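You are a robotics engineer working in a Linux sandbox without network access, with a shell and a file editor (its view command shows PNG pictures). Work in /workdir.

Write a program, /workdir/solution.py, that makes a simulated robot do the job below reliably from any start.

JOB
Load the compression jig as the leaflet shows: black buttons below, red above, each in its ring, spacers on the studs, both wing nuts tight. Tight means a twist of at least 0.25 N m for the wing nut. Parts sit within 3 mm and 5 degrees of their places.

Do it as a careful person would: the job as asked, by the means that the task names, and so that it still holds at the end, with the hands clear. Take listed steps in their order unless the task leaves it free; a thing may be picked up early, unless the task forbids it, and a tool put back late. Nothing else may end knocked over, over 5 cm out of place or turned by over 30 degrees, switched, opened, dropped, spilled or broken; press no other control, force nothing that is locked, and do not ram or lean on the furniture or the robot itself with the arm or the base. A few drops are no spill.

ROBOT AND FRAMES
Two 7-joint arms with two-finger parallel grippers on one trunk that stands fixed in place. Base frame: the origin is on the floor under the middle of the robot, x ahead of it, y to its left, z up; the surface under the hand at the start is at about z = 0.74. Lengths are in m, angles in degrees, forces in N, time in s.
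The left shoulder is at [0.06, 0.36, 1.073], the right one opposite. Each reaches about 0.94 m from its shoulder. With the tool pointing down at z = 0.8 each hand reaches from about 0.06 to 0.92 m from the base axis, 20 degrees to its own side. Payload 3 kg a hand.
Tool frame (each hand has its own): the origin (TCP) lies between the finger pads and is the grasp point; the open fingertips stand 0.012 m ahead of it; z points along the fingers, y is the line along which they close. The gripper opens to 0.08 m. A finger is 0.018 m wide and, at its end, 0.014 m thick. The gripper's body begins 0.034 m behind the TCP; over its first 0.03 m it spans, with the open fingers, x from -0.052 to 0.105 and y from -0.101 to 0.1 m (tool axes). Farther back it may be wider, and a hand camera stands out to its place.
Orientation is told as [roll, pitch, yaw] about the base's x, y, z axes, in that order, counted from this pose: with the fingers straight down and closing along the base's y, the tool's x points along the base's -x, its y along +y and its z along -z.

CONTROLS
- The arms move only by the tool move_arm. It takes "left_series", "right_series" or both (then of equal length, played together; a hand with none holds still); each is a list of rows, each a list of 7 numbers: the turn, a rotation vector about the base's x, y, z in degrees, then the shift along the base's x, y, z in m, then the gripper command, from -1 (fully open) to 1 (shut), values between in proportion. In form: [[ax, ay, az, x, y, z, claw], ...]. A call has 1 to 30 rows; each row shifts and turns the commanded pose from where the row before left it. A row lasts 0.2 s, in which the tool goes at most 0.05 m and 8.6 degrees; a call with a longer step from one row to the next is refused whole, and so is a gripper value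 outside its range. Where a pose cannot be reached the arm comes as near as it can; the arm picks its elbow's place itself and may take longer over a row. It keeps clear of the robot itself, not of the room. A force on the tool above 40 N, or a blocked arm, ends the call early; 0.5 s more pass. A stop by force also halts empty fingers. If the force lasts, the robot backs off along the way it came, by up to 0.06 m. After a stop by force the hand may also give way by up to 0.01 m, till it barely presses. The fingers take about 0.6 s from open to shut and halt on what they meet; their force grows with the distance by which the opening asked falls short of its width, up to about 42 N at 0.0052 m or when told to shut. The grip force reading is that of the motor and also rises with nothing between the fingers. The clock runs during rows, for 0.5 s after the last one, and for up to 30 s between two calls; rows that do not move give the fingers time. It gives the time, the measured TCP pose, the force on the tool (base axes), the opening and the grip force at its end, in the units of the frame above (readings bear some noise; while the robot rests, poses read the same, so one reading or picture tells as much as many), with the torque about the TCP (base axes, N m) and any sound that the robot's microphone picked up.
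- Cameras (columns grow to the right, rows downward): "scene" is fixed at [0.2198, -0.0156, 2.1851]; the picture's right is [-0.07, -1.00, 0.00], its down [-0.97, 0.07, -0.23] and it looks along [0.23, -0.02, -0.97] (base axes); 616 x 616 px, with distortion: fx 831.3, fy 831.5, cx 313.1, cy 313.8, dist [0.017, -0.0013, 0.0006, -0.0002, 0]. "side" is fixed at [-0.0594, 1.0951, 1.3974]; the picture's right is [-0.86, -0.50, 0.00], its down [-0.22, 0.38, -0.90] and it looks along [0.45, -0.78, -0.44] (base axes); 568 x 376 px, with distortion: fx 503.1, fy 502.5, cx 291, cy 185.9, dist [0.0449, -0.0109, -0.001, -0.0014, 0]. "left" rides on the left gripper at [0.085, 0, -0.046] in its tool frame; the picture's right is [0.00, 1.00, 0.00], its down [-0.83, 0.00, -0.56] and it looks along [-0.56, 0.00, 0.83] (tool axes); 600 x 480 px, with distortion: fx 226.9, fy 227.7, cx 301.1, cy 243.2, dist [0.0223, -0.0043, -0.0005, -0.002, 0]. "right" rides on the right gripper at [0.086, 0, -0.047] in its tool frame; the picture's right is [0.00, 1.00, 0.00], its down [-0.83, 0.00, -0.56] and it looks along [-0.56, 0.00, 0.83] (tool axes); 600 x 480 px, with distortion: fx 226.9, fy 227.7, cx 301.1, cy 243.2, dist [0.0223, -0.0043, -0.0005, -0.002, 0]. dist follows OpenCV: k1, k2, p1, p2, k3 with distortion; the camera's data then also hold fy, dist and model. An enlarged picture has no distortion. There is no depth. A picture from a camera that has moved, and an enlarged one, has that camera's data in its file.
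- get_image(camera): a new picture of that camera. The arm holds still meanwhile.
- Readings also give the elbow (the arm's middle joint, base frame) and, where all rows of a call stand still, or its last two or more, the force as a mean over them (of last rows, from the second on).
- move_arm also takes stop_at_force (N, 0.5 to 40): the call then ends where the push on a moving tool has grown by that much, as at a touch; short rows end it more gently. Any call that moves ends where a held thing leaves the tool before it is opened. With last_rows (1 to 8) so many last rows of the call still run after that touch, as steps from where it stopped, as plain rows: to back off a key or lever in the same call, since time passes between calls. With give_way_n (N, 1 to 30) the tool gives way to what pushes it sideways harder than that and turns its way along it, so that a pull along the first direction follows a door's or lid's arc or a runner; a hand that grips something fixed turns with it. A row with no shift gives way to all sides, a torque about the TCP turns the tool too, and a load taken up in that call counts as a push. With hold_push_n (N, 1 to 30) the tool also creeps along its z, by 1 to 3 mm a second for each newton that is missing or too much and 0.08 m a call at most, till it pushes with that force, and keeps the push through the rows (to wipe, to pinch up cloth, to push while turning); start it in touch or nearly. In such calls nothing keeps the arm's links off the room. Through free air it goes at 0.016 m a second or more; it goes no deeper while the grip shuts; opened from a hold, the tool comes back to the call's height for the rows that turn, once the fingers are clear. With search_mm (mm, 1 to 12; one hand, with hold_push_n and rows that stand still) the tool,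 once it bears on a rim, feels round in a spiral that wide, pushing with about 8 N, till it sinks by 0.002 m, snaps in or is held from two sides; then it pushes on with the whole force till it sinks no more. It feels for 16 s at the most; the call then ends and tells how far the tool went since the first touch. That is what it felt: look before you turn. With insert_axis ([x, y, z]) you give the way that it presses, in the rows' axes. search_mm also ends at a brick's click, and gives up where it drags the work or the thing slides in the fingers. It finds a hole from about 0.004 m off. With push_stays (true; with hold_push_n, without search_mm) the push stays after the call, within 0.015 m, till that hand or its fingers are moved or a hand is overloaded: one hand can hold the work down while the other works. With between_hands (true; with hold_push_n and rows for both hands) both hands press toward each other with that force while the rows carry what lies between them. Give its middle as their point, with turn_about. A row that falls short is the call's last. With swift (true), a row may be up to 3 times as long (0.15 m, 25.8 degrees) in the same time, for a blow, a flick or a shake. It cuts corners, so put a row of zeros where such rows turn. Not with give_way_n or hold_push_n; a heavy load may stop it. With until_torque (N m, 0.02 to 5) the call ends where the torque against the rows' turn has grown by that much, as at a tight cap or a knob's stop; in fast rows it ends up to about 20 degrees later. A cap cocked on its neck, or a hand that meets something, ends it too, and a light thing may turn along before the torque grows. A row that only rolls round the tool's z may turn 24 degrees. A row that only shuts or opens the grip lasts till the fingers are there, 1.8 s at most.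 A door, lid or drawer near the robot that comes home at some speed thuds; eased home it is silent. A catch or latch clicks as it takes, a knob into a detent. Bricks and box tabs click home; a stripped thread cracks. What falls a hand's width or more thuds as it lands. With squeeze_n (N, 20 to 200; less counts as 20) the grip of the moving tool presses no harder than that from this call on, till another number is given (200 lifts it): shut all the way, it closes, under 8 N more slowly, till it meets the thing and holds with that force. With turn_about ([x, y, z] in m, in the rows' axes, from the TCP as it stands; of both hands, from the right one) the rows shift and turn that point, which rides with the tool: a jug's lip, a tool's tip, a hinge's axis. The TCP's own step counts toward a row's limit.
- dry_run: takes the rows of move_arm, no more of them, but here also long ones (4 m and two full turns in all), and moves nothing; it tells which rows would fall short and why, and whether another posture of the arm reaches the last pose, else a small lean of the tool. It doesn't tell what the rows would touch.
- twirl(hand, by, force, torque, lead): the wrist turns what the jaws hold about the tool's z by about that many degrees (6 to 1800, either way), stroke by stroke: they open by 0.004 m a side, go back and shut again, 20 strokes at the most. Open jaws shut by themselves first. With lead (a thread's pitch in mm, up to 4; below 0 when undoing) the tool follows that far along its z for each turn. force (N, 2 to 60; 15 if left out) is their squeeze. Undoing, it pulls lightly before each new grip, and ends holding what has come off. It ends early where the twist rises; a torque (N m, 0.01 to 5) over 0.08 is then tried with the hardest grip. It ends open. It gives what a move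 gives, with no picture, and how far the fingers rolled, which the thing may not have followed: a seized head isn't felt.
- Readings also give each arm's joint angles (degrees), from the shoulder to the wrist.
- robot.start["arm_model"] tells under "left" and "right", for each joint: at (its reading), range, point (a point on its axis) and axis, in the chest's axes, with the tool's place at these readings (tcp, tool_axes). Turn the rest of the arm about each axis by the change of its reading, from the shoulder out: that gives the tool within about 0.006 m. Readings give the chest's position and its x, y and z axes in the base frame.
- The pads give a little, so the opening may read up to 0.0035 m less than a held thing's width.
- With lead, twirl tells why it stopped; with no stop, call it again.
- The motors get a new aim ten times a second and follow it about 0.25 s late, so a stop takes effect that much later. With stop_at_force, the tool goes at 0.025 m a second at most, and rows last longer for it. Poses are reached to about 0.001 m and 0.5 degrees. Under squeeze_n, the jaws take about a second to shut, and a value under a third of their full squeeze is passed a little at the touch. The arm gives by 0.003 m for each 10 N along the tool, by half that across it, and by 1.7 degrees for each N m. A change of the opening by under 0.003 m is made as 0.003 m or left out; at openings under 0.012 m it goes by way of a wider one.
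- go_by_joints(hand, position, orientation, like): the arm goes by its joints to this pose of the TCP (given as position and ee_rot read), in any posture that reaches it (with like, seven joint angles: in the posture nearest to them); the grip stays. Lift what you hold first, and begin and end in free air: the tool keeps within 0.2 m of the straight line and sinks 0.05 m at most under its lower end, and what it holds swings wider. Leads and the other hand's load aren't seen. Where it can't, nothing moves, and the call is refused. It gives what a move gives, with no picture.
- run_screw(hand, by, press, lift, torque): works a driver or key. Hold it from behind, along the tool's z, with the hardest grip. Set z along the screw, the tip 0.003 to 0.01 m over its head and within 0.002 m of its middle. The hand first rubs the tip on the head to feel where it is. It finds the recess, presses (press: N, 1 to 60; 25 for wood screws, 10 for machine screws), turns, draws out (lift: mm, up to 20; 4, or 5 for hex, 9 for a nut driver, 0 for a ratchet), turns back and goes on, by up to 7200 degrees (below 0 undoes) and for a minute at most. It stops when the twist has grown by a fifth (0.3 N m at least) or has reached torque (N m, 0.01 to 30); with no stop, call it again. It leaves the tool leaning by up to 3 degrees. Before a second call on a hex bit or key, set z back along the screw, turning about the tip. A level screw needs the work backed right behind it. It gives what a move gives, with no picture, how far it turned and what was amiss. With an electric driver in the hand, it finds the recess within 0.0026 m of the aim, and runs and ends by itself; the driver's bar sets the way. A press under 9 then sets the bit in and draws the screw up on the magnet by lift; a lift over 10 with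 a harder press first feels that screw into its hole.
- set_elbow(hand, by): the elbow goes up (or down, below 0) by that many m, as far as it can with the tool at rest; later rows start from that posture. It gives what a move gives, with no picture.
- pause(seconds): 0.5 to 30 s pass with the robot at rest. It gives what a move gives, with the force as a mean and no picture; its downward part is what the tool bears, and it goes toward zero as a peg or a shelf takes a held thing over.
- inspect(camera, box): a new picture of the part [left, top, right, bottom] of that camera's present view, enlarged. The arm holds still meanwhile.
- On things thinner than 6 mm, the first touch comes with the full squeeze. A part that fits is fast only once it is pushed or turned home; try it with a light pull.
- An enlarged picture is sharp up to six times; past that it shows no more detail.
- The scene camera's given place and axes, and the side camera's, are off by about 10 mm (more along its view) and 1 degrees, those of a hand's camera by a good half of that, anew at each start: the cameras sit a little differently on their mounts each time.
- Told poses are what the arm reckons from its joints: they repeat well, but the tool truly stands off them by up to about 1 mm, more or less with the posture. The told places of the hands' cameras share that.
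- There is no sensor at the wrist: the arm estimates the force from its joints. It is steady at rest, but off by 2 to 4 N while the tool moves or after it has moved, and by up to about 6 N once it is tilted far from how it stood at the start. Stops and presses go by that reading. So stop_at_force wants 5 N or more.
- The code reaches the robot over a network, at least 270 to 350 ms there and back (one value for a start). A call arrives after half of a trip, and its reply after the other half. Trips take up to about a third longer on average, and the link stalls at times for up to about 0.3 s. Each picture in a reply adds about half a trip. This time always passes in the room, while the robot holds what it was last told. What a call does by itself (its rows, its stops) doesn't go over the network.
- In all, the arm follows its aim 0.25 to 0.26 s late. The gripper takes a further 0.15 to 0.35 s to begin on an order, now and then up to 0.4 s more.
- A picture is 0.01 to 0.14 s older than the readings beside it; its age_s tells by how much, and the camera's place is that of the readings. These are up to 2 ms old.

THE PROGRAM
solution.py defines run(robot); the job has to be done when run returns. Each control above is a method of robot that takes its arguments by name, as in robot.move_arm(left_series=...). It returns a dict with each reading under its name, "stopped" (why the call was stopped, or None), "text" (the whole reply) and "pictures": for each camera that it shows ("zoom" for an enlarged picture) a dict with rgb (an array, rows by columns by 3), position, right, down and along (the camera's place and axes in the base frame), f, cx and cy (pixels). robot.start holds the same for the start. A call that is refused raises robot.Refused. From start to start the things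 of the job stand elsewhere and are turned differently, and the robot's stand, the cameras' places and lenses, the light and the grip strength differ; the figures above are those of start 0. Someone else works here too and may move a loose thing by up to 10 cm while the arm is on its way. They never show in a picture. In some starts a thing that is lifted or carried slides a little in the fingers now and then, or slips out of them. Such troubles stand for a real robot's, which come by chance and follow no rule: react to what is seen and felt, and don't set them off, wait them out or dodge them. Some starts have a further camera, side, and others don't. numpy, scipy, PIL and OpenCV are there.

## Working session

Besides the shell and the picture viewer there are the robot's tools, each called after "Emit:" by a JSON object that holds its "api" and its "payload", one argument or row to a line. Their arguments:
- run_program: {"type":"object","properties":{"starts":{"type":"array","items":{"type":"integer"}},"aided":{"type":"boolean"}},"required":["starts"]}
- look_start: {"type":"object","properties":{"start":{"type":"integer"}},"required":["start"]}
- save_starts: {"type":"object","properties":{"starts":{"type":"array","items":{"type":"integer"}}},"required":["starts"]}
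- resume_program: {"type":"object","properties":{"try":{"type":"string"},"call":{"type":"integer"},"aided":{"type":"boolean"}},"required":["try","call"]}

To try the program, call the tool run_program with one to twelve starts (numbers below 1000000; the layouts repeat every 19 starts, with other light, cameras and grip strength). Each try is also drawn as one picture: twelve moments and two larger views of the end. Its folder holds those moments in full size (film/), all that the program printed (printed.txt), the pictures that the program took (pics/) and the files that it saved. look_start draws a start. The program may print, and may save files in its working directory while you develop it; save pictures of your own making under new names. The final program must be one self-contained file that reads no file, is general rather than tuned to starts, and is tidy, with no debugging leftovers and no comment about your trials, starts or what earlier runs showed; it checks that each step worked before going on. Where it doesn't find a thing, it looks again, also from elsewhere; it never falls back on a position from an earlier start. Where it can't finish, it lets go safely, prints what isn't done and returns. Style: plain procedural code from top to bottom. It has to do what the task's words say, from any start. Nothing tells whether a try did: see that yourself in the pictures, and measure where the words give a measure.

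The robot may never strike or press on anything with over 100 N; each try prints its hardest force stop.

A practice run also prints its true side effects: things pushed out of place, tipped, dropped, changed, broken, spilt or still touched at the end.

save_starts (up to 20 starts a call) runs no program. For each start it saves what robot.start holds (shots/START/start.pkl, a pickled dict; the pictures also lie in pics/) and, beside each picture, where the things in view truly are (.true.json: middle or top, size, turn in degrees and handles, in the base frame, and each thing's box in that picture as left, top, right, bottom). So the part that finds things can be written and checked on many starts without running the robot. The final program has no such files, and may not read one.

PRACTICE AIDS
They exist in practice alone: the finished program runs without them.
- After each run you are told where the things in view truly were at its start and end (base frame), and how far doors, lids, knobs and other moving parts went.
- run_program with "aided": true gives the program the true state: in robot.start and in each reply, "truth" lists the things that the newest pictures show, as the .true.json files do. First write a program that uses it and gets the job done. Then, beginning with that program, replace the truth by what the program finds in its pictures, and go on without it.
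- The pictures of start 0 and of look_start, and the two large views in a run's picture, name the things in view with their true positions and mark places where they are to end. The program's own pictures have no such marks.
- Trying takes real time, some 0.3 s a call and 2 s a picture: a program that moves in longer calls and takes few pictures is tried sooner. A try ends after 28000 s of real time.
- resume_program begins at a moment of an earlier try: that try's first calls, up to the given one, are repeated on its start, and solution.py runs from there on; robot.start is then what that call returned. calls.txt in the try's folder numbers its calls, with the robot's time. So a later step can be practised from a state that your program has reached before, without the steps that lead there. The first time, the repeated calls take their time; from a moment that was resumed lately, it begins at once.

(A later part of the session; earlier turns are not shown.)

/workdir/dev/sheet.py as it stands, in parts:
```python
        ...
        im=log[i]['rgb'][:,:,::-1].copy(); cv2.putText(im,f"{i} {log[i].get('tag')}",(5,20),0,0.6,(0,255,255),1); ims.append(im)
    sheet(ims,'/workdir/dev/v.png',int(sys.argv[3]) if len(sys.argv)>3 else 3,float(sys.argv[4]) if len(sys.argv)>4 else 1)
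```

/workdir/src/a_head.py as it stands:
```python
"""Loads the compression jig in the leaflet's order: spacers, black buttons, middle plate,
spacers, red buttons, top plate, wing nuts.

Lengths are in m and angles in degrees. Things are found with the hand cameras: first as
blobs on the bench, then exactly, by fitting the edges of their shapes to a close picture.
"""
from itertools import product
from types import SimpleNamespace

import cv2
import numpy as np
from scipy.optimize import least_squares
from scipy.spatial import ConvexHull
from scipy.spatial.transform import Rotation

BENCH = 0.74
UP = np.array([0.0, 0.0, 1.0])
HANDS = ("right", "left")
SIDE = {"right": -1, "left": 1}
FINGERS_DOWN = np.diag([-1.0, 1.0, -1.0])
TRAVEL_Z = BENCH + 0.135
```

Emit:
{"api": "run_program", "payload": {
  "starts": [1,2,5,6,7,13],
  "aided": true
}}

```text
start 1: the program ran to its end; ended at 109 s after 61 calls; force stops 0; side effects: none; picture: runs/013_start1/film.png
truly, at the start (base frame, m): compression jig middle [0.642, 0.038, 0.776], turned -1.0 degrees; spacer ring middle [0.768, 0.348, 0.745], turned 55.0 degrees; spacer ring middle [0.685, 0.293, 0.745], turned -141.0 degrees; rubber button middle [0.735, -0.187, 0.746], turned 22.0 degrees; rubber button middle [0.712, -0.131, 0.746], turned 56.0 degrees; rubber button middle [0.724, -0.464, 0.746], turned -52.0 degrees; middle plate middle [0.768, 0.211, 0.758], turned -106.0 degrees; spacer ring middle [0.878, 0.436, 0.745], turned 120.0 degrees; spacer ring middle [0.612, 0.355, 0.745], turned -124.0 degrees; rubber button middle [0.64, -0.278, 0.746], turned -111.0 degrees; rubber button middle [0.768, -0.097, 0.746], turned -54.0 degrees; rubber button middle [0.859, 0.055, 0.746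], turned -73.0 degrees; top plate middle [0.844, 0.189, 0.758], turned -106.0 degrees; wing nut middle [0.84, -0.333, 0.75], turned 64.0 degrees; wing nut middle [0.834, -0.106, 0.75], turned -15.0 degrees; plate rest middle [0.806, 0.2, 0.747], turned -106.0 degrees
truly, at the end (base frame, m): compression jig middle [0.642, 0.038, 0.776], turned -1.0 degrees; spacer ring middle [0.768, 0.348, 0.745], turned 55.0 degrees; spacer ring middle [0.685, 0.293, 0.745], turned -141.0 degrees; rubber button middle [0.735, -0.187, 0.746], turned 22.0 degrees; rubber button middle [0.712, -0.131, 0.746], turned 56.0 degrees; rubber button middle [0.724, -0.464, 0.746], turned -52.0 degrees; middle plate middle [0.768, 0.211, 0.758], turned -106.0 degrees; spacer ring middle [0.878, 0.436, 0.745], turned 120.0 degrees; spacer ring middle [0.612, 0.355, 0.745], turned -124.0 degrees; rubber button middle [0.64, -0.278, 0.746], turned -111.0 degrees; rubber button middle [0.768, -0.097, 0.746], turned -54.0 degrees; rubber button middle [0.859, 0.055, 0.746], turned -73.0 degrees; top plate middle [0.844, 0.189, 0.758], turned -106.0 degrees; wing nut middle [0.84, -0.333, 0.75], turned 64.0 degrees; wing nut middle [0.834, -0.106, 0.75], turned -15.0 degrees
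, 98.4, 2.1, 42.9, -9.9] drift 1 
right [ 0.64  -0.278  0.835] 14 err 0.5 yawerr 0.1 spare 0.215 [5.0, 27.1, 3.0, 119.5, -3.1, 33.4, -4.0] drift -2 
right [ 0.768 -0.097  0.835] 0 err 1.0 yawerr 0.0 spare 0.046 [18.7, 54.0, 2.5, 70.7, -2.5, 55.3, 21.6] drift -1 
right [0.761 0.004 0.835] 0 err 0.8 yawerr -0.0 spare 0.011 [25.7, 64.3, 3.1, 51.6, -2.9, 64.2, 28.3] drift -1 
right [ 0.84  -0.333  0.835] 0 err 0.6 yawerr 0.0 spare 0.021 [1.7, 60.7, 0.5, 58.2, -0.7, 61.1, 2.3] drift -0 
right [ 0.815 -0.112  0.835] 0 err 2.3 yawerr 0.0 spare 0.007 [17.3, 66.4, 1.9, 47.6, -2.0, 65.9, 18.9] drift -1 
right [ 0.816 -0.111  0.95 ] 0 err 1.9 yawerr 0.0 spare 0.002 [17.3, 59.9, 2.0, 43.0, -1.7, 77.2, 18.7] drift -1 
right [ 0.36 -0.5   1.03] 0 err 1.3 yawerr 0.0 spare 0.058 [-9.5, -38.3, -15.5, 159.7, -11.2, 58.2, -15.9] drift -9 
left [0.42 0.33 1.08] 0 err 1.8 yawerr -0.1 spare 0.200 [2.2, -16.9, 1.3, 132.9, 1.9, 88.9, 2.7] drift 2 
left [0.68 0.36 1.08] 0 err 1.6 yawerr -0.1 spare 0.045 [0.4, 31.4, -0.2, 69.9, -0.2, 103.8, 0.1] drift -0 
left [0.62 0.05 1.08] 0 err 2.0 yawerr -0.0 spare 0.038 [19.2, 34.0, 8.9, 66.8, 6.6, 101.7, 27.6] drift 1 
left [0.657 0.064 0.875] -194 err 1.7 yawerr 0.2 spare 0.136 [-3.6, 39.8, 34.6, 99.3, -28.6, 50.0, -150.2] drift -17 
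left [0.627 0.012 0.875] -114 err 0.4 yawerr 0.1 spare 0.136 [12.4, 35.9, 21.6, 99.9, -16.7, 47.1, -72.3] drift -10 
left [0.657 0.064 0.875] -34 err 0.9 yawerr 0.1 spare 0.136 [20.5, 34.2, 6.6, 99.8, -4.7, 46.5, -4.7] drift -3 
left [0.627 0.012 0.875] 46 err 0.6 yawerr -0.1 spare 0.136 [37.6, 34.0, -6.9, 100.3, 5.5, 46.1, 74.1] drift 3 
left [0.768 0.348 0.835] 0 err 0.6 yawerr -0.1 spare 0.093 [3.2, 44.7, -2.7, 87.7, 2.5, 47.8, -0.6] drift 1 
left [0.685 0.293 0.835] -62 err 0.9 yawerr -0.0 spare 0.173 [-2.2, 33.0, 8.7, 109.5, -8.2, 37.8, -50.8] drift -5 
left [0.768 0.211 0.835] 0 err 1.4 yawerr 0.1 spare 0.078 [12.5, 47.3, -0.8, 83.1, 1.2, 49.3, 11.3] drift 1 
left [0.848 0.433 0.835] 0 err 1.1 yawerr 0.0 spare 0.010 [-4.1, 64.8, -2.5, 50.6, 2.4, 64.5, -6.1] drift 1 
left [0.612 0.355 0.835] 44 err 1.8 yawerr 0.0 spare 0.230 [12.9, 23.4, -11.6, 126.7, 8.7, 30.5, 38.8] drift 6 
left [0.834 0.191 0.835] 0 err 1.0 yawerr -0.2 spare 0.009 [12.8, 65.4, -1.1, 49.7, 1.2, 65.0, 11.7] drift 0 
left [0.834 0.192 0.95 ] 0 err 0.7 yawerr 0.1 spare 0.005 [12.7, 58.0, -1.1, 46.1, 1.0, 76.0, 11.8] drift 0 
left [0.36 0.5  1.03] 0 err 2.8 yawerr -0.1 spare 0.058 [-8.6, -38.1, -15.9, 159.1, -11.9, 58.5, -15.0] drift -10

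start 2: the program ran to its end; ended at 112 s after 61 calls; force stops 0; side effects: none; picture: runs/013_start2/film.png
truly, at the start (base frame, m): compression jig middle [0.6, 0.024, 0.776], turned 179.0 degrees; spacer ring middle [0.619, 0.257, 0.745], turned 99.0 degrees; spacer ring middle [0.741, 0.394, 0.745], turned 64.0 degrees; rubber button middle [0.701, -0.394, 0.746], turned -57.0 degrees; rubber button middle [0.509, -0.088, 0.746], turned 81.0 degrees; rubber button middle [0.777, 0.023, 0.746], turned -170.0 degrees; middle plate middle [0.719, 0.207, 0.758], turned -94.0 degrees; spacer ring middle [0.883, 0.13, 0.745], turned 17.0 degrees; spacer ring middle [0.659, 0.34, 0.745], turned 154.0 degrees; rubber button middle [0.623, 0.176, 0.746], turned -143.0 degrees; rubber button middle [0.592, -0.085, 0.746], turned -84.0 degrees; rubber button middle [0.533, -0.379, 0.746], turned 23.0 degrees; top plate middle [0.799, 0.201, 0.758], turned -94.0 degrees; wing nut middle [0.733, -0.123, 0.75], turned -170.0 degrees; wing nut middle [0.84, -0.225, 0.75], turned -159.0 degrees; plate rest middle [0.759, 0.204, 0.747], turned -94.0 degrees
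truly, at the end (base frame, m): compression jig middle [0.6, 0.024, 0.776], turned 179.0 degrees; spacer ring middle [0.619, 0.257, 0.745], turned 99.0 degrees; spacer ring middle [0.741, 0.394, 0.745], turned 64.0 degrees; rubber button middle [0.701, -0.394, 0.746], turned -57.0 degrees; rubber button middle [0.509, -0.088, 0.746], turned 81.0 degrees; rubber button middle [0.777, 0.023, 0.746], turned -170.0 degrees; middle plate middle [0.719, 0.207, 0.758], turned -94.0 degrees; spacer ring middle [0.883, 0.13, 0.745], turned 17.0 degrees; spacer ring middle [0.659, 0.34, 0.745], turned 154.0 degrees; rubber button middle [0.623, 0.176, 0.746], turned -143.0 degrees; rubber button middle [0.592, -0.085, 0.746], turned -84.0 degrees; rubber button middle [0.533, -0.379, 0.746], turned 23.0 degrees; top plate middle [0.799, 0.201, 0.758], turned -94.0 degrees; wing nut middle [0.733, -0.123, 0.75], turned -170.0 degrees; wing nut middle [0.84, -0.225, 0.75], turned -159.0 degrees
 29.9] drift -2 
right [ 0.592 -0.085  0.835] -19 err 1.0 yawerr -0.2 spare 0.202 [24.3, 28.6, 3.0, 116.8, -2.4, 34.5, 48.3] drift -2 
right [ 0.533 -0.379  0.835] 40 err 1.9 yawerr 0.0 spare 0.152 [-4.8, 14.0, 2.5, 142.4, -2.2, 23.6, -40.8] drift -2 
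right [ 0.733 -0.123  0.835] 0 err 1.2 yawerr 0.0 spare 0.088 [18.2, 45.6, 1.6, 86.0, -1.8, 48.6, 20.5] drift -1 
right [ 0.84  -0.225  0.835] 0 err 1.3 yawerr 0.0 spare 0.010 [9.5, 64.8, 0.6, 50.9, -0.6, 64.0, 9.9] drift -0 
right [ 0.84  -0.226  0.95 ] 0 err 1.3 yawerr 0.0 spare 0.005 [9.4, 57.6, 0.7, 46.7, -0.4, 75.6, 9.8] drift -0 
right [ 0.36 -0.5   1.03] 0 err 1.2 yawerr 0.1 spare 0.058 [-11.4, -38.1, -13.6, 159.7, -9.9, 58.1, -17.1] drift -8 
left [0.42 0.33 1.08] 0 err 1.1 yawerr -0.2 spare 0.200 [0.1, -16.9, 3.4, 132.9, 2.3, 88.9, 2.4] drift 2 
left [0.68 0.36 1.08] 0 err 1.6 yawerr 0.3 spare 0.045 [-1.2, 31.7, 1.7, 69.6, -0.5, 103.9, 0.8] drift -0 
left [0.62 0.05 1.08] 0 err 1.7 yawerr -0.0 spare 0.038 [18.3, 33.9, 10.6, 66.9, 5.4, 101.7, 28.4] drift 1 
left [0.616 0.049 0.875] -197 err 0.7 yawerr -0.1 spare 0.165 [-4.4, 36.0, 36.8, 106.5, -29.0, 47.0, -149.6] drift -18 
left [ 0.584 -0.001  0.875] -117 err 0.9 yawerr 0.3 spare 0.165 [12.4, 31.9, 23.8, 107.5, -17.4, 44.2, -71.0] drift -11 
left [0.616 0.049 0.875] -37 err 0.4 yawerr -0.1 spare 0.165 [21.1, 29.8, 8.7, 107.4, -6.4, 43.4, -3.6] drift -4 
left [ 0.584 -0.001  0.875] 43 err 0.7 yawerr -0.1 spare 0.165 [38.7, 29.6, -4.3, 107.6, 3.0, 42.8, 75.7] drift 2 
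left [0.619 0.257 0.835] -29 err 0.5 yawerr 0.1 spare 0.233 [7.8, 24.9, 2.6, 123.1, -1.9, 32.2, -17.5] drift -1 
left [0.741 0.394 0.835] 0 err 0.8 yawerr -0.4 spare 0.119 [0.9, 40.5, -4.3, 95.6, 3.7, 43.9, -5.5] drift 2 
left [0.719 0.207 0.835] 1 err 1.4 yawerr -0.2 spare 0.125 [14.8, 39.5, -1.8, 97.1, 1.7, 43.6, 12.9] drift 1 
left [0.825 0.146 0.835] 0 err 2.0 yawerr 0.4 spare 0.007 [16.2, 66.1, -1.2, 48.0, 1.2, 65.6, 15.6] drift 0 
left [0.659 0.34  0.835] 50 err 2.4 yawerr -0.2 spare 0.202 [13.3, 29.4, -11.5, 116.6, 10.0, 34.7, 44.7] drift 7 
left [0.623 0.176 0.835] -76 err 1.1 yawerr 0.0 spare 0.209 [9.0, 28.3, 9.2, 117.8, -8.5, 34.4, -51.3] drift -6 
left [0.799 0.201 0.835] 0 err 0.1 yawerr 0.3 spare 0.045 [14.7, 54.0, -3.8, 70.6, 4.0, 55.2, 10.5] drift 2 
left [0.799 0.201 0.95 ] 0 err 0.4 yawerr -0.1 spare 0.041 [14.8, 45.5, -4.0, 68.3, 3.2, 66.3, 10.8] drift 2 
left [0.36 0.5  1.03] 0 err 0.8 yawerr -0.2 spare 0.058 [-4.9, -39.3, -19.9, 159.6, -14.8, 58.7, -13.0] drift -12

start 5: the program ran to its end; ended at 108 s after 61 calls; force stops 0; side effects: none; picture: runs/013_start5/film.png
truly, at the start (base frame, m): compression jig middle [0.567, 0.012, 0.776], turned -85.0 degrees; spacer ring middle [0.573, 0.381, 0.745], turned 123.0 degrees; spacer ring middle [0.658, 0.051, 0.745], turned 43.0 degrees; rubber button middle [0.675, -0.017, 0.746], turned 15.0 degrees; rubber button middle [0.72, -0.267, 0.746], turned -166.0 degrees; rubber button middle [0.681, -0.143, 0.746], turned -29.0 degrees; middle plate middle [0.708, 0.232, 0.758], turned -105.0 degrees; spacer ring middle [0.787, 0.346, 0.745], turned -51.0 degrees; spacer ring middle [0.579, 0.331, 0.745], turned -43.0 degrees; rubber button middle [0.731, 0.014,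 0.746], turned -114.0 degrees; rubber button middle [0.739, -0.199, 0.746], turned -104.0 degrees; rubber button middle [0.659, -0.228, 0.746], turned -133.0 degrees; top plate middle [0.786, 0.211, 0.758], turned -105.0 degrees; wing nut middle [0.848, -0.131, 0.75], turned -153.0 degrees; wing nut middle [0.477, -0.161, 0.75], turned 51.0 degrees; plate rest middle [0.747, 0.221, 0.747], turned -105.0 degrees
truly, at the end (base frame, m): compression jig middle [0.567, 0.012, 0.776], turned -85.0 degrees; spacer ring middle [0.573, 0.381, 0.745], turned 123.0 degrees; spacer ring middle [0.658, 0.051, 0.745], turned 43.0 degrees; rubber button middle [0.675, -0.017, 0.746], turned 15.0 degrees; rubber button middle [0.72, -0.267, 0.746], turned -166.0 degrees; rubber button middle [0.681, -0.143, 0.746], turned -29.0 degrees; middle plate middle [0.708, 0.232, 0.758], turned -105.0 degrees; spacer ring middle [0.787, 0.346, 0.745], turned -51.0 degrees; spacer ring middle [0.579, 0.331, 0.745], turned -43.0 degrees; rubber button middle [0.731, 0.014, 0.746], turned -114.0 degrees; rubber button middle [0.739, -0.199, 0.746], turned -104.0 degrees; rubber button middle [0.659, -0.228, 0.746], turned -133.0 degrees; top plate middle [0.786, 0.211, 0.758], turned -105.0 degrees; wing nut middle [0.848, -0.131, 0.75], turned -153.0 degrees; wing nut middle [0.477, -0.161, 0.75], turned 51.0 degrees
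0] drift 2 
right [ 0.681 -0.143  0.835] 2 err 0.8 yawerr -0.1 spare 0.143 [17.8, 36.8, 1.7, 102.0, -1.8, 41.2, 18.9] drift -1 
right [0.731 0.014 0.835] 0 err 1.4 yawerr -0.2 spare 0.033 [27.3, 57.2, 2.7, 64.8, -2.4, 58.0, 30.2] drift -1 
right [ 0.739 -0.199  0.835] 0 err 1.0 yawerr 0.1 spare 0.103 [12.6, 42.9, 1.0, 91.0, -1.0, 46.2, 13.9] drift -1 
right [ 0.659 -0.228  0.835] -17 err 0.9 yawerr 0.3 spare 0.188 [14.6, 30.6, -2.1, 113.2, 1.5, 36.1, 28.4] drift 1 
right [ 0.819 -0.139  0.835] 0 err 2.2 yawerr 0.1 spare 0.011 [15.4, 64.7, 1.5, 50.6, -1.4, 64.7, 16.6] drift -1 
right [ 0.477 -0.161  0.835] 76 err 2.0 yawerr -0.3 spare 0.140 [6.9, 13.4, 17.0, 144.4, -10.4, 23.3, -42.9] drift -8 
right [ 0.476 -0.161  0.95 ] 76 err 0.8 yawerr 0.0 spare 0.148 [5.1, -4.5, 20.6, 143.5, 2.4, 40.6, -52.2] drift 2 
right [ 0.36 -0.5   1.03] 0 err 1.5 yawerr 0.1 spare 0.058 [-25.0, -36.7, 0.2, 159.5, 0.2, 57.4, -25.0] drift 0 
left [0.42 0.33 1.08] 0 err 1.0 yawerr -0.2 spare 0.200 [0.2, -17.1, 3.3, 133.1, 2.4, 88.8, 2.3] drift 2 
left [0.68 0.36 1.08] 0 err 0.2 yawerr 0.3 spare 0.045 [-1.2, 31.4, 1.7, 70.1, -0.8, 103.6, 0.8] drift -1 
left [0.62 0.05 1.08] 0 err 1.0 yawerr -0.2 spare 0.038 [18.1, 34.0, 10.7, 66.9, 5.6, 101.6, 28.1] drift 1 
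left [0.584 0.037 0.875] -199 err 1.9 yawerr 0.2 spare 0.186 [-3.5, 32.9, 37.5, 111.5, -28.5, 44.9, -148.9] drift -19 
left [ 0.55  -0.013  0.875] -119 err 0.7 yawerr 0.2 spare 0.186 [13.7, 28.9, 24.6, 112.5, -17.5, 41.9, -70.7] drift -11 
left [0.584 0.037 0.875] -39 err 0.6 yawerr 0.2 spare 0.186 [22.4, 26.9, 9.7, 112.8, -6.9, 40.9, -3.1] drift -4 
left [ 0.55  -0.013  0.875] 41 err 0.1 yawerr -0.2 spare 0.186 [39.7, 26.5, -2.6, 112.9, 2.1, 40.6, 76.0] drift 2 
left [0.573 0.381 0.835] -7 err 0.3 yawerr -0.2 spare 0.192 [4.0, 18.4, -5.9, 134.7, 3.9, 26.9, -12.1] drift 3 
left [0.708 0.232 0.835] -38 err 1.3 yawerr 0.2 spare 0.141 [9.2, 37.2, 2.2, 101.4, -1.8, 41.4, -25.1] drift -1 
left [0.787 0.346 0.835] 0 err 1.5 yawerr -0.1 spare 0.074 [5.0, 48.3, -5.2, 81.2, 5.2, 50.8, -1.9] drift 3 
left [0.579 0.331 0.835] -44 err 1.4 yawerr 0.1 spare 0.198 [2.9, 18.9, 0.3, 133.8, -0.2, 27.2, -40.4] drift -0 
left [0.786 0.211 0.835] 0 err 0.7 yawerr 0.1 spare 0.060 [14.6, 51.1, -4.1, 76.1, 4.1, 53.0, 9.7] drift 2 
left [0.787 0.211 0.95 ] 0 err 1.1 yawerr -0.0 spare 0.055 [14.7, 42.1, -4.4, 74.4, 3.3, 63.6, 10.0] drift 2 
left [0.36 0.5  1.03] 0 err 1.0 yawerr -0.1 spare 0.058 [-4.3, -39.2, -20.6, 159.4, -15.0, 58.9, -12.8] drift -12

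start 6: the program ran to its end; ended at 104 s after 61 calls; force stops 0; side effects: none; picture: runs/013_start6/film.png
truly, at the start (base frame, m): compression jig middle [0.547, -0.058, 0.776], turned -77.0 degrees; spacer ring middle [0.726, 0.055, 0.745], turned 59.0 degrees; spacer ring middle [0.464, 0.054, 0.745], turned -180.0 degrees; rubber button middle [0.633, -0.167, 0.746], turned 6.0 degrees; rubber button middle [0.624, -0.355, 0.746], turned -89.0 degrees; rubber button middle [0.354, -0.198, 0.746], turned -15.0 degrees; middle plate middle [0.552, 0.173, 0.758], turned -91.0 degrees; spacer ring middle [0.434, 0.261, 0.745], turned 40.0 degrees; spacer ring middle [0.759, 0.216, 0.745], turned 26.0 degrees; rubber button middle [0.444, -0.352, 0.746], turned -73.0 degrees; rubber button middle [0.481, -0.262, 0.746], turned -82.0 degrees; rubber button middle [0.577, -0.392, 0.746], turned 180.0 degrees; top plate middle [0.632, 0.172, 0.758], turned -91.0 degrees; wing nut middle [0.57, -0.331, 0.75], turned -137.0 degrees; wing nut middle [0.583, -0.249, 0.75], turned 91.0 degrees; plate rest middle [0.592, 0.172, 0.747], turned -91.0 degrees
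truly, at the end (base frame, m): compression jig middle [0.547, -0.058, 0.776], turned -77.0 degrees; spacer ring middle [0.726, 0.055, 0.745], turned 59.0 degrees; spacer ring middle [0.464, 0.054, 0.745], turned -180.0 degrees; rubber button middle [0.633, -0.167, 0.746], turned 6.0 degrees; rubber button middle [0.624, -0.355, 0.746], turned -89.0 degrees; rubber button middle [0.354, -0.198, 0.746], turned -15.0 degrees; middle plate middle [0.552, 0.173, 0.758], turned -91.0 degrees; spacer ring middle [0.434, 0.261, 0.745], turned 40.0 degrees; spacer ring middle [0.759, 0.216, 0.745], turned 26.0 degrees; rubber button middle [0.444, -0.352, 0.746], turned -73.0 degrees; rubber button middle [0.481, -0.262, 0.746], turned -82.0 degrees; rubber button middle [0.577, -0.392, 0.746], turned 180.0 degrees; top plate middle [0.632, 0.172, 0.758], turned -91.0 degrees; wing nut middle [0.57, -0.331, 0.75], turned -137.0 degrees; wing nut middle [0.583, -0.249, 0.75], turned 91.0 degrees
ft -4 
right [ 0.624 -0.355  0.835] -25 err 1.3 yawerr 0.1 spare 0.237 [6.9, 24.6, -6.1, 124.4, 4.9, 30.8, 22.4] drift 3 
right [ 0.354 -0.198  0.835] -2 err 1.1 yawerr -0.1 spare 0.015 [21.6, -2.4, 7.8, 167.6, 1.2, 14.8, 29.9] drift 1 
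right [ 0.444 -0.352  0.835] -2 err 0.5 yawerr 0.1 spare 0.063 [8.8, 3.7, -7.3, 158.6, 1.5, 18.1, 1.5] drift 1 
right [ 0.481 -0.262  0.835] 33 err 1.0 yawerr -0.1 spare 0.111 [15.1, 9.0, -1.8, 150.1, 0.7, 21.0, -20.0] drift 0 
right [ 0.577 -0.392  0.835] 4 err 1.5 yawerr 0.0 spare 0.196 [9.1, 19.4, -11.9, 133.7, 9.0, 27.5, -13.7] drift 6 
right [ 0.57  -0.331  0.835] 60 err 1.0 yawerr 0.2 spare 0.189 [6.8, 18.1, -3.2, 135.3, 1.5, 26.3, -57.8] drift 1 
right [ 0.583 -0.249  0.835] 57 err 0.9 yawerr -0.3 spare 0.213 [12.3, 20.9, -0.3, 130.4, 1.0, 28.8, -45.6] drift 1 
right [ 0.582 -0.249  0.95 ] 57 err 0.7 yawerr -0.0 spare 0.219 [12.4, 7.0, -0.3, 129.3, -0.2, 43.7, -44.5] drift -0 
right [ 0.36 -0.5   1.03] 0 err 0.5 yawerr 0.3 spare 0.058 [-10.9, -38.2, -14.2, 159.6, -10.2, 58.2, -17.1] drift -8 
left [0.42 0.33 1.08] 0 err 2.1 yawerr 0.1 spare 0.200 [2.7, -17.3, 0.9, 133.3, 1.8, 88.8, 3.2] drift 2 
left [0.68 0.36 1.08] 0 err 1.2 yawerr 0.1 spare 0.045 [0.6, 31.3, -0.7, 70.0, 0.4, 103.7, 0.0] drift 0 
left [0.62 0.05 1.08] 0 err 0.5 yawerr 0.1 spare 0.038 [19.8, 34.0, 8.4, 66.8, 6.6, 101.8, 28.0] drift 1 
left [0.563 0.201 0.875] -186 err 1.0 yawerr -0.7 spare 0.204 [-9.0, 16.5, 25.8, 131.8, -13.0, 33.8, -159.7] drift -9 
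left [0.541 0.145 0.875] -106 err 0.4 yawerr 0.2 spare 0.204 [7.4, 15.3, 16.2, 132.0, -7.6, 33.6, -76.1] drift -5 
left [0.563 0.201 0.875] -26 err 0.6 yawerr 0.0 spare 0.204 [14.0, 14.7, 3.5, 132.2, -1.6, 32.8, -7.1] drift -1 
left [0.541 0.145 0.875] 54 err 1.1 yawerr 0.5 spare 0.204 [29.4, 14.7, -5.3, 132.1, 2.5, 33.4, 76.9] drift 2 
left [0.552 0.173 0.835] -42 err 1.1 yawerr -0.3 spare 0.204 [16.5, 19.9, 4.2, 132.0, -3.3, 28.3, -19.0] drift -2 
left [0.434 0.261 0.835] -67 err 1.3 yawerr 0.0 spare 0.065 [10.0, 4.1, 4.7, 158.2, -1.7, 17.9, -51.1] drift -1 
left [0.759 0.216 0.835] 0 err 0.3 yawerr 0.1 spare 0.088 [14.4, 45.5, -3.4, 86.3, 3.5, 48.1, 9.7] drift 2 
left [0.632 0.172 0.835] -23 err 1.6 yawerr -0.3 spare 0.199 [16.8, 29.1, 1.5, 115.7, -1.6, 35.2, -4.3] drift -1 
left [0.632 0.171 0.95 ] -24 err 1.8 yawerr 0.2 spare 0.193 [16.3, 17.3, 2.1, 114.4, -1.0, 48.3, -4.6] drift -1 
left [0.36 0.5  1.03] 0 err 0.7 yawerr -0.0 spare 0.058 [-7.5, -38.8, -17.8, 159.5, -12.4, 58.5, -15.0] drift -10

start 7: the program ran to its end; ended at 113 s after 61 calls; force stops 0; side effects: none; picture: runs/013_start7/film.png
truly, at the start (base frame, m): compression jig middle [0.659, -0.129, 0.776], turned -136.0 degrees; spacer ring middle [0.865, 0.04, 0.745], turned -63.0 degrees; spacer ring middle [0.685, 0.0, 0.745], turned 37.0 degrees; rubber button middle [0.494, -0.446, 0.746], turned 87.0 degrees; rubber button middle [0.756, -0.293, 0.746], turned -157.0 degrees; rubber button middle [0.711, -0.361, 0.746], turned -137.0 degrees; middle plate middle [0.715, 0.128, 0.758], turned -89.0 degrees; spacer ring middle [0.623, 0.057, 0.745], turned 165.0 degrees; spacer ring middle [0.649, 0.138, 0.745], turned -94.0 degrees; rubber button middle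 [0.845, -0.224, 0.746], turned 76.0 degrees; rubber button middle [0.737, 0.004, 0.746], turned -110.0 degrees; rubber button middle [0.798, -0.024, 0.746], turned 156.0 degrees; top plate middle [0.795, 0.129, 0.758], turned -89.0 degrees; wing nut middle [0.529, -0.261, 0.75], turned 95.0 degrees; wing nut middle [0.701, -0.487, 0.75], turned 38.0 degrees; plate rest middle [0.755, 0.129, 0.747], turned -89.0 degrees
truly, at the end (base frame, m): compression jig middle [0.659, -0.129, 0.776], turned -136.0 degrees; spacer ring middle [0.865, 0.04, 0.745], turned -63.0 degrees; spacer ring middle [0.685, 0.0, 0.745], turned 37.0 degrees; rubber button middle [0.494, -0.446, 0.746], turned 87.0 degrees; rubber button middle [0.756, -0.293, 0.746], turned -157.0 degrees; rubber button middle [0.711, -0.361, 0.746], turned -137.0 degrees; middle plate middle [0.715, 0.128, 0.758], turned -89.0 degrees; spacer ring middle [0.623, 0.057, 0.745], turned 165.0 degrees; spacer ring middle [0.649, 0.138, 0.745], turned -94.0 degrees; rubber button middle [0.845, -0.224, 0.746], turned 76.0 degrees; rubber button middle [0.737, 0.004, 0.746], turned -110.0 degrees; rubber button middle [0.798, -0.024, 0.746], turned 156.0 degrees; top plate middle [0.795, 0.129, 0.758], turned -89.0 degrees; wing nut middle [0.529, -0.261, 0.75], turned 95.0 degrees; wing nut middle [0.701, -0.487, 0.75], turned 38.0 degrees
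21.5, -1.0] drift 3 
right [ 0.756 -0.293  0.835] 0 err 1.1 yawerr -0.1 spare 0.102 [6.3, 43.2, -0.9, 90.2, 1.0, 46.7, 5.0] drift 1 
right [ 0.711 -0.361  0.835] -47 err 0.6 yawerr 0.0 spare 0.150 [8.9, 36.3, -9.8, 103.7, 9.1, 40.9, 41.5] drift 6 
right [0.623 0.057 0.835] 60 err 0.8 yawerr 0.1 spare 0.101 [25.2, 44.1, 13.6, 90.2, -13.1, 47.0, -16.5] drift -7 
right [ 0.835 -0.226  0.835] 0 err 0.7 yawerr 0.0 spare 0.015 [9.6, 63.0, 0.3, 54.0, 0.1, 62.9, 9.6] drift 0 
right [0.737 0.004 0.835] 0 err 0.3 yawerr 0.1 spare 0.033 [27.3, 57.3, 1.7, 64.6, -2.1, 58.0, 29.2] drift -1 
right [ 0.78  -0.032  0.835] 0 err 0.3 yawerr -0.3 spare 0.010 [23.8, 64.9, 1.4, 50.5, -1.4, 64.8, 25.2] drift -0 
right [ 0.529 -0.261  0.835] 56 err 1.3 yawerr 0.3 spare 0.158 [1.7, 14.4, 9.4, 141.5, -5.0, 24.2, -40.7] drift -3 
right [ 0.701 -0.487  0.835] -61 err 1.0 yawerr -0.3 spare 0.148 [-0.3, 36.9, -11.9, 102.9, 11.4, 41.2, 43.0] drift 7 
right [ 0.702 -0.487  0.95 ] -62 err 1.6 yawerr 0.2 spare 0.141 [1.7, 26.3, -14.4, 101.6, 7.7, 53.1, 45.3] drift 5 
right [ 0.36 -0.5   1.03] 0 err 1.1 yawerr 0.1 spare 0.058 [-4.5, -39.3, -20.6, 159.4, -14.8, 58.8, -13.0] drift -12 
left [0.42 0.33 1.08] 0 err 0.3 yawerr 0.0 spare 0.200 [4.0, -17.0, -0.1, 133.1, 1.5, 88.8, 3.6] drift 1 
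left [0.68 0.36 1.08] 0 err 1.7 yawerr 0.1 spare 0.045 [1.3, 31.0, -1.9, 70.5, 0.8, 103.4, -0.4] drift 0 
left [0.62 0.05 1.08] 0 err 1.7 yawerr 0.1 spare 0.038 [20.0, 33.8, 7.5, 67.2, 7.5, 101.5, 27.2] drift 2 
left [0.725 0.156 0.875] -185 err 1.1 yawerr -0.3 spare 0.106 [-8.0, 43.6, 30.7, 90.4, -25.7, 53.3, -153.5] drift -14 
left [0.705 0.1   0.875] -105 err 1.0 yawerr 0.3 spare 0.106 [7.7, 40.2, 17.2, 91.3, -14.2, 50.9, -74.1] drift -8 
left [0.725 0.156 0.875] -25 err 0.7 yawerr 0.1 spare 0.106 [15.3, 38.6, 2.2, 91.8, -2.1, 49.8, -6.0] drift -1 
left [0.705 0.1   0.875] 55 err 0.7 yawerr -0.1 spare 0.106 [32.5, 39.3, -12.6, 91.9, 10.7, 49.7, 71.2] drift 6 
left [0.715 0.128 0.835] 32 err 0.6 yawerr 0.1 spare 0.106 [26.3, 42.9, -8.1, 91.4, 7.6, 46.4, 46.8] drift 4 
left [0.649 0.138 0.835] 12 err 0.6 yawerr -0.3 spare 0.172 [25.5, 32.9, -4.9, 109.2, 3.7, 37.9, 30.2] drift 2 
left [0.795 0.129 0.835] 0 err 0.6 yawerr 0.4 spare 0.031 [18.8, 57.8, -2.3, 63.6, 2.6, 58.6, 16.6] drift 1 
left [0.795 0.129 0.95 ] 0 err 0.5 yawerr 0.0 spare 0.026 [18.9, 49.6, -2.5, 61.0, 2.1, 69.4, 16.9] drift 1 
left [0.36 0.5  1.03] 0 err 0.8 yawerr -0.2 spare 0.058 [-3.7, -39.4, -21.3, 159.2, -15.6, 59.2, -12.5] drift -13

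start 13: the program ran to its end; ended at 111 s after 63 calls; force stops 0; side effects: none; picture: runs/013_start13/film.png
truly, at the start (base frame, m): compression jig middle [0.4, 0.094, 0.776], turned 165.0 degrees; spacer ring middle [0.656, 0.436, 0.745], turned 42.0 degrees; spacer ring middle [0.44, 0.182, 0.745], turned -19.0 degrees; rubber button middle [0.302, -0.221, 0.746], turned -36.0 degrees; rubber button middle [0.588, 0.112, 0.746], turned 150.0 degrees; rubber button middle [0.559, -0.02, 0.746], turned 119.0 degrees; middle plate middle [0.565, 0.242, 0.758], turned -71.0 degrees; spacer ring middle [0.413, 0.284, 0.745], turned 49.0 degrees; spacer ring middle [0.483, 0.475, 0.745], turned -142.0 degrees; rubber button middle [0.542, 0.046, 0.746], turned -26.0 degrees; rubber button middle [0.479, -0.078, 0.746], turned 54.0 degrees; rubber button middle [0.526, -0.165, 0.746], turned -171.0 degrees; top plate middle [0.64, 0.267, 0.758], turned -71.0 degrees; wing nut middle [0.534, -0.253, 0.75], turned 175.0 degrees; wing nut middle [0.656, 0.036, 0.75], turned 157.0 degrees; plate rest middle [0.603, 0.255, 0.747], turned -71.0 degrees
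truly, at the end (base frame, m): compression jig middle [0.4, 0.094, 0.776], turned 165.0 degrees; spacer ring middle [0.656, 0.436, 0.745], turned 42.0 degrees; spacer ring middle [0.44, 0.182, 0.745], turned -19.0 degrees; rubber button middle [0.302, -0.221, 0.746], turned -36.0 degrees; rubber button middle [0.588, 0.112, 0.746], turned 150.0 degrees; rubber button middle [0.559, -0.02, 0.746], turned 119.0 degrees; middle plate middle [0.565, 0.242, 0.758], turned -71.0 degrees; spacer ring middle [0.413, 0.284, 0.745], turned 49.0 degrees; spacer ring middle [0.483, 0.475, 0.745], turned -142.0 degrees; rubber button middle [0.542, 0.046, 0.746], turned -26.0 degrees; rubber button middle [0.479, -0.078, 0.746], turned 54.0 degrees; rubber button middle [0.526, -0.165, 0.746], turned -171.0 degrees; top plate middle [0.64, 0.267, 0.758], turned -71.0 degrees; wing nut middle [0.534, -0.253, 0.75], turned 175.0 degrees; wing nut middle [0.656, 0.036, 0.75], turned 157.0 degrees; plate rest middle [0.603, 0.255, 0.747], turned -71.0 degrees
6 -0.165  0.835] 8 err 0.9 yawerr 0.4 spare 0.183 [-95.0, -35.5, 121.2, 132.5, 51.2, 39.4, -20.7] drift 35 
right [ 0.534 -0.253  0.835] 10 err 0.3 yawerr -0.2 spare 0.164 [-102.6, -33.1, 119.9, 136.2, 51.2, 37.8, -32.3] drift 35 
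right [0.656 0.036 0.835] 44 err 0.8 yawerr 0.1 spare 0.086 [-113.4, -57.2, 135.7, 82.9, 43.4, 57.8, -32.2] drift 22 
right [ 0.848 -0.342  0.835] 0 err 0.5 yawerr 0.0 spare 0.013 [-156.0, -74.1, 130.0, 50.5, 51.0, 72.4, -14.4] drift 16 
right [ 0.848 -0.342  0.95 ] 0 err 0.8 yawerr -0.0 spare 0.009 [-156.4, -65.8, 128.2, 48.0, 46.3, 81.6, -12.6] drift 14 
right [ 0.36 -0.5   1.03] 0 err 1.3 yawerr 0.1 spare 0.058 [-72.0, -51.1, 45.1, 157.5, 36.7, 68.1, -55.3] drift 30 
left [0.42 0.33 1.08] 0 err 0.4 yawerr -0.0 spare 0.200 [-1.4, -17.0, 4.9, 132.9, 2.6, 89.0, 2.4] drift 2 
left [0.68 0.36 1.08] 0 err 0.8 yawerr 0.0 spare 0.045 [-2.2, 31.5, 3.2, 70.0, -1.4, 103.6, 0.9] drift -1 
left [0.62 0.05 1.08] 0 err 0.8 yawerr 0.0 spare 0.038 [17.4, 34.0, 11.9, 67.2, 5.0, 101.6, 28.8] drift 0 
left [0.418 0.118 0.875] -203 err 0.9 yawerr -0.2 spare 0.110 [8.4, 2.5, 25.2, 150.3, -3.0, 27.5, -167.0] drift -2 
left [0.382 0.07  0.875] -123 err 0.2 yawerr 0.2 spare 0.110 [15.6, 2.6, 26.0, 150.3, -1.6, 27.4, -79.9] drift -1 
left [0.418 0.118 0.875] -43 err 0.5 yawerr 0.1 spare 0.110 [14.4, 2.5, 19.4, 150.1, -2.4, 27.8, -7.0] drift -2 
left [0.382 0.07  0.875] 37 err 1.2 yawerr -0.1 spare 0.110 [21.6, 2.4, 20.2, 150.7, -2.4, 26.8, 80.8] drift -2 
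left [0.656 0.436 0.835] 56 err 0.7 yawerr 0.1 spare 0.200 [-7.0, 29.1, -0.3, 115.9, 0.3, 35.1, 48.8] drift 0 
left [0.44  0.182 0.835] -15 err 0.5 yawerr -0.3 spare 0.098 [5.9, 8.0, 17.9, 152.4, -7.3, 20.3, 15.4] drift -5 
left [0.588 0.112 0.835] -81 err 1.0 yawerr -0.1 spare 0.218 [3.4, 28.9, 21.4, 119.3, -17.8, 34.9, -44.0] drift -12 
left [0.565 0.242 0.835] -20 err 0.6 yawerr 0.1 spare 0.197 [1.6, 19.2, 10.8, 133.7, -7.7, 27.5, -1.1] drift -5 
left [0.413 0.284 0.835] 4 err 0.4 yawerr -0.1 spare 0.040 [0.1, 0.8, 11.9, 162.9, -1.3, 16.5, 17.7] drift -1 
left [0.483 0.475 0.835] 57 err 1.2 yawerr -0.0 spare 0.117 [-14.9, 9.6, -0.2, 149.1, 0.1, 21.1, 42.0] drift 0 
left [0.64  0.267 0.835] 25 err 1.8 yawerr 0.0 spare 0.214 [-2.3, 28.0, 11.2, 119.0, -9.1, 33.8, 40.2] drift -6 
left [0.641 0.267 0.95 ] 25 err 1.5 yawerr -0.1 spare 0.207 [-3.5, 15.2, 13.1, 117.7, -4.7, 47.6, 37.2] drift -3 
left [0.36 0.5  1.03] 0 err 1.0 yawerr 0.1 spare 0.058 [-19.0, -37.4, -5.8, 160.0, -4.4, 57.0, -21.2] drift -4
```

```bash
cd /workdir; ls runs
```

```text
002_start15
003_start0
004_start0
005_start0
006_start0
007_start0
008_start0
009_start0
010_start0
011_start0
012_start0
013_start1
013_start13
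013_start2
013_start5
013_start6
013_start7
```

```bash
cd /workdir
cat > dev/lib.py <<'E'
import pickle,cv2,numpy as np,glob
np.set_printoptions(precision=4,suppress=True,linewidth=200)
def load(path):
    log=pickle.load(open(path,'rb'))
    for l in log:
        if isinstance(l,dict) and 'rgb' in l and l['rgb'].ndim<3: l['rgb']=cv2.imdecode(l['rgb'],1)
    return log
def sheet(ims,cols=3,scale=1.0,out='/workdir/dev/v.png',labels=None,bgr=False):
    ims=[np.ascontiguousarray(i if bgr or i.ndim==2 else i[:,:,::-1]) for i in ims]
    ims=[cv2.cvtColor(i,cv2.COLOR_GRAY2BGR) if i.ndim==2 else i for i in ims]
    ims=[cv2.resize(i,None,fx=scale,fy=scale,interpolation=cv2.INTER_AREA if scale<1 else cv2.INTER_CUBIC) for i in ims]
    H=max(i.shape[0] for i in ims); W=max(i.shape[1] for i in ims)
    ims=[np.pad(i,((0,H-i.shape[0]+2),(0,W-i.shape[1]+2),(0,0))) for i in ims]
    for i,l in zip(ims,labels or []): cv2.putText(i,str(l),(4,14),0,0.45,(0,255,255),1)
    while len(ims)%cols: ims.append(np.zeros_like(ims[0]))
    cv2.imwrite(out,np.vstack([np.hstack(ims[k:k+cols]) for k in range(0,len(ims),cols)]))
E
python3 - <<'E'
import sys; sys.path.insert(0,'dev')
from lib import *
ims=[];lab=[]
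for s in (2,6,13):
    for l in load(f'runs/013_start{s}/log.pkl'):
        if l['tag']=='survey': ims.append(l['rgb']); lab.append(f"{s} {l['hand']}")
sheet(ims[:3]+ims[9:12]+ims[12:15],3,1,labels=lab[:3]+lab[9:12]+lab[12:15])
E
```

```text
(no output)
```

View /workdir/dev/v.png

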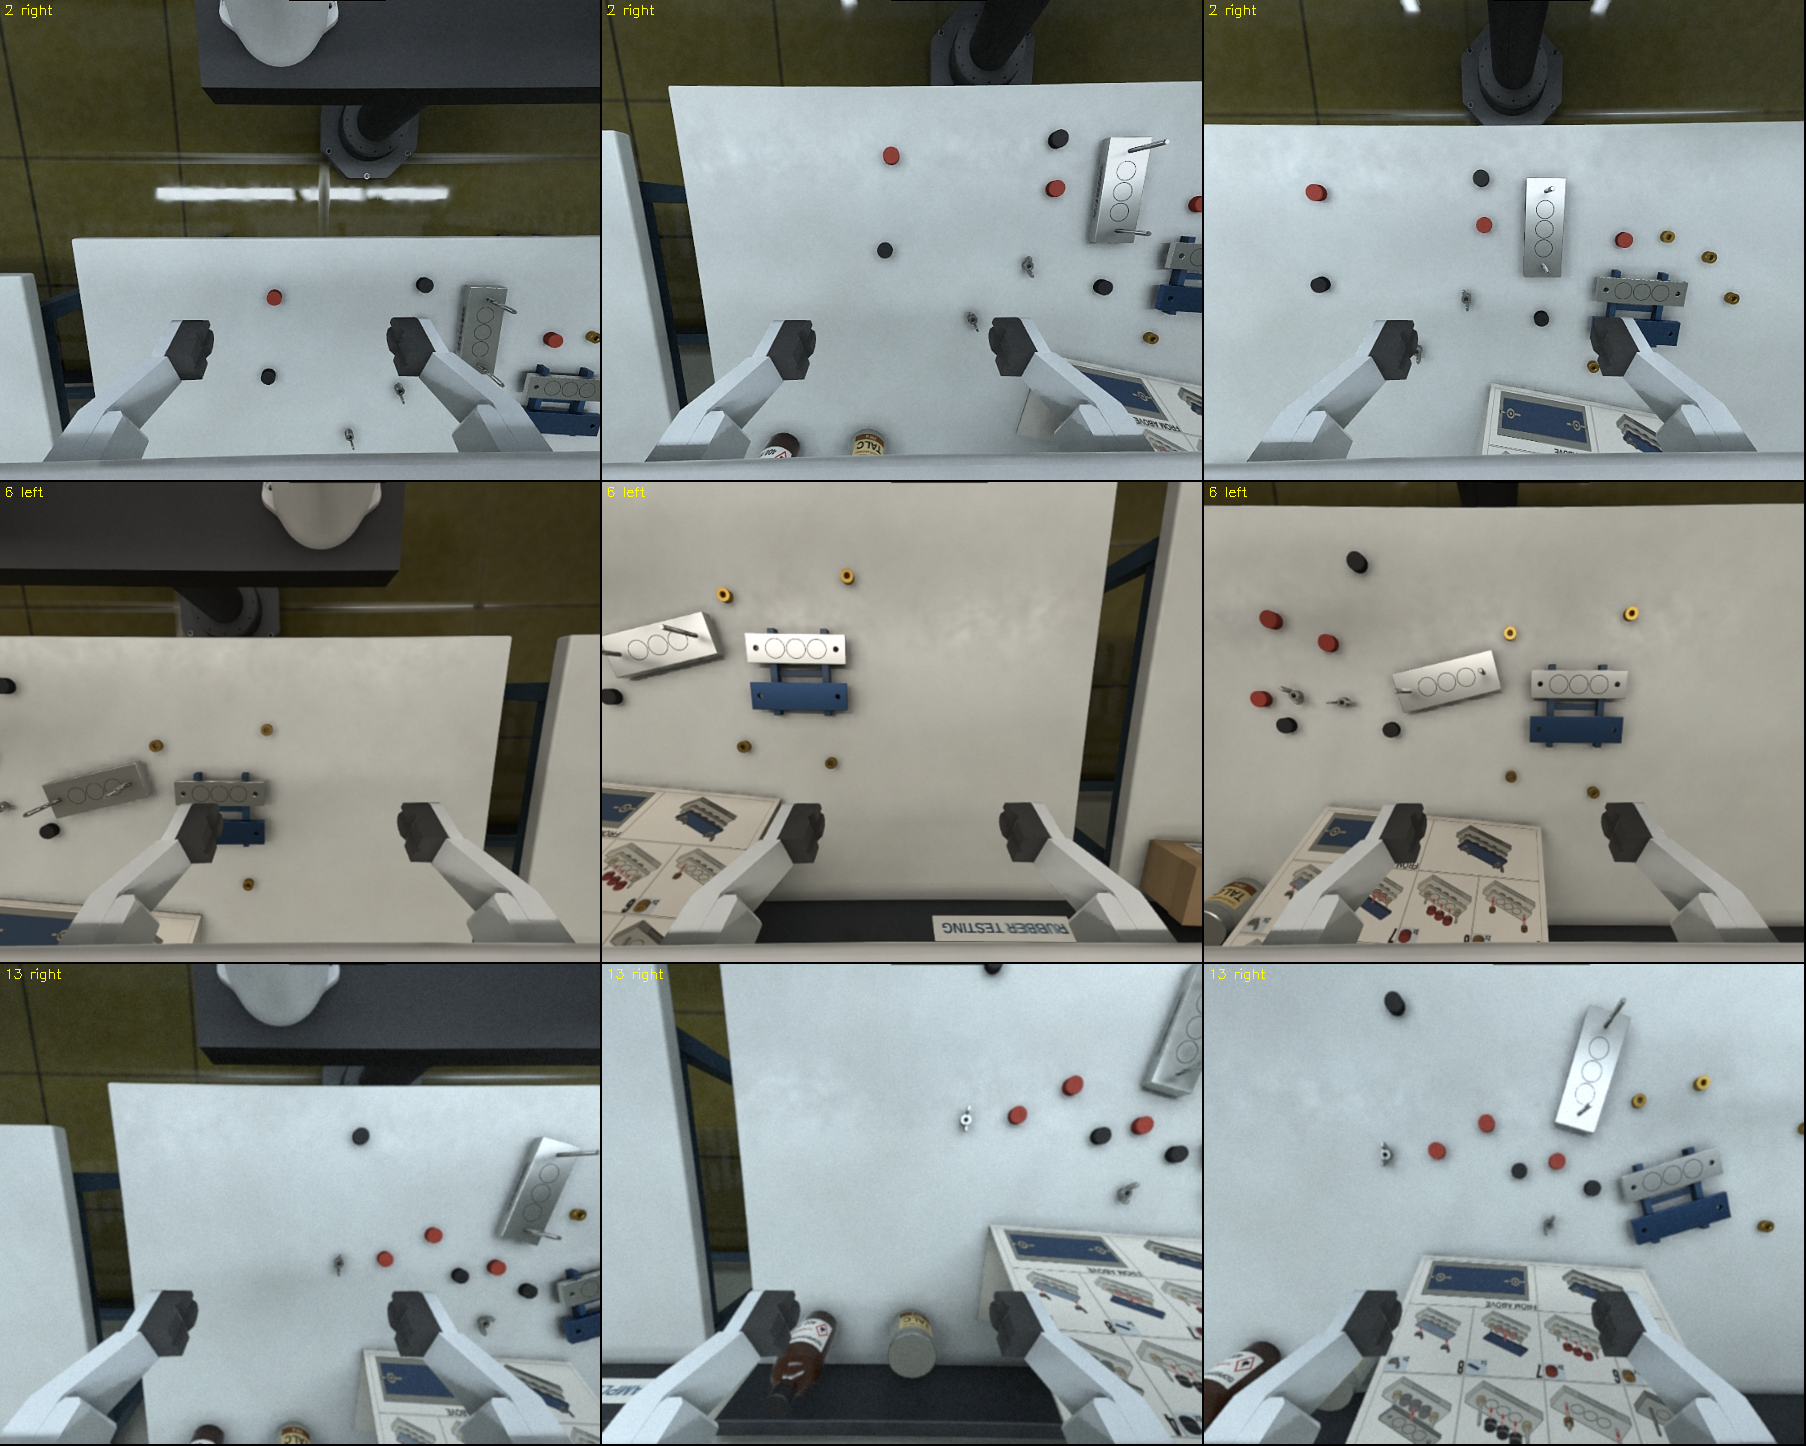

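```bash
cd /workdir; python3 - <<'E'
import sys; sys.path.insert(0,'dev')
from lib import *
ims=[];lab=[]
for s in (2,6,13):
    L=load(f'runs/013_start{s}/log.pkl')
    c=[l for l in L if l['tag'].startswith('cal')]
    for l in (c[0],c[1],c[6]): ims.append(l['rgb']); lab.append(f"{s} {l['tag']}")
sheet(ims,3,1,labels=lab)
ims=[];lab=[]
for s in (1,2,5,6,7,13):
    L=load(f'runs/013_start{s}/log.pkl')
    n=[l for l in L if 'nut' in l['tag']][:2]+[l for l in L if 'spacer' in l['tag']][:2]+[l for l in L if 'button' in l['tag']][::3][:2]
    for l in n: ims.append(l['rgb'][20:320,150:450]); lab.append(f"{s} {l['tag']}")
sheet(ims,6,1,labels=lab,out='/workdir/dev/v1.png')
E
```

```text
(no output)
```

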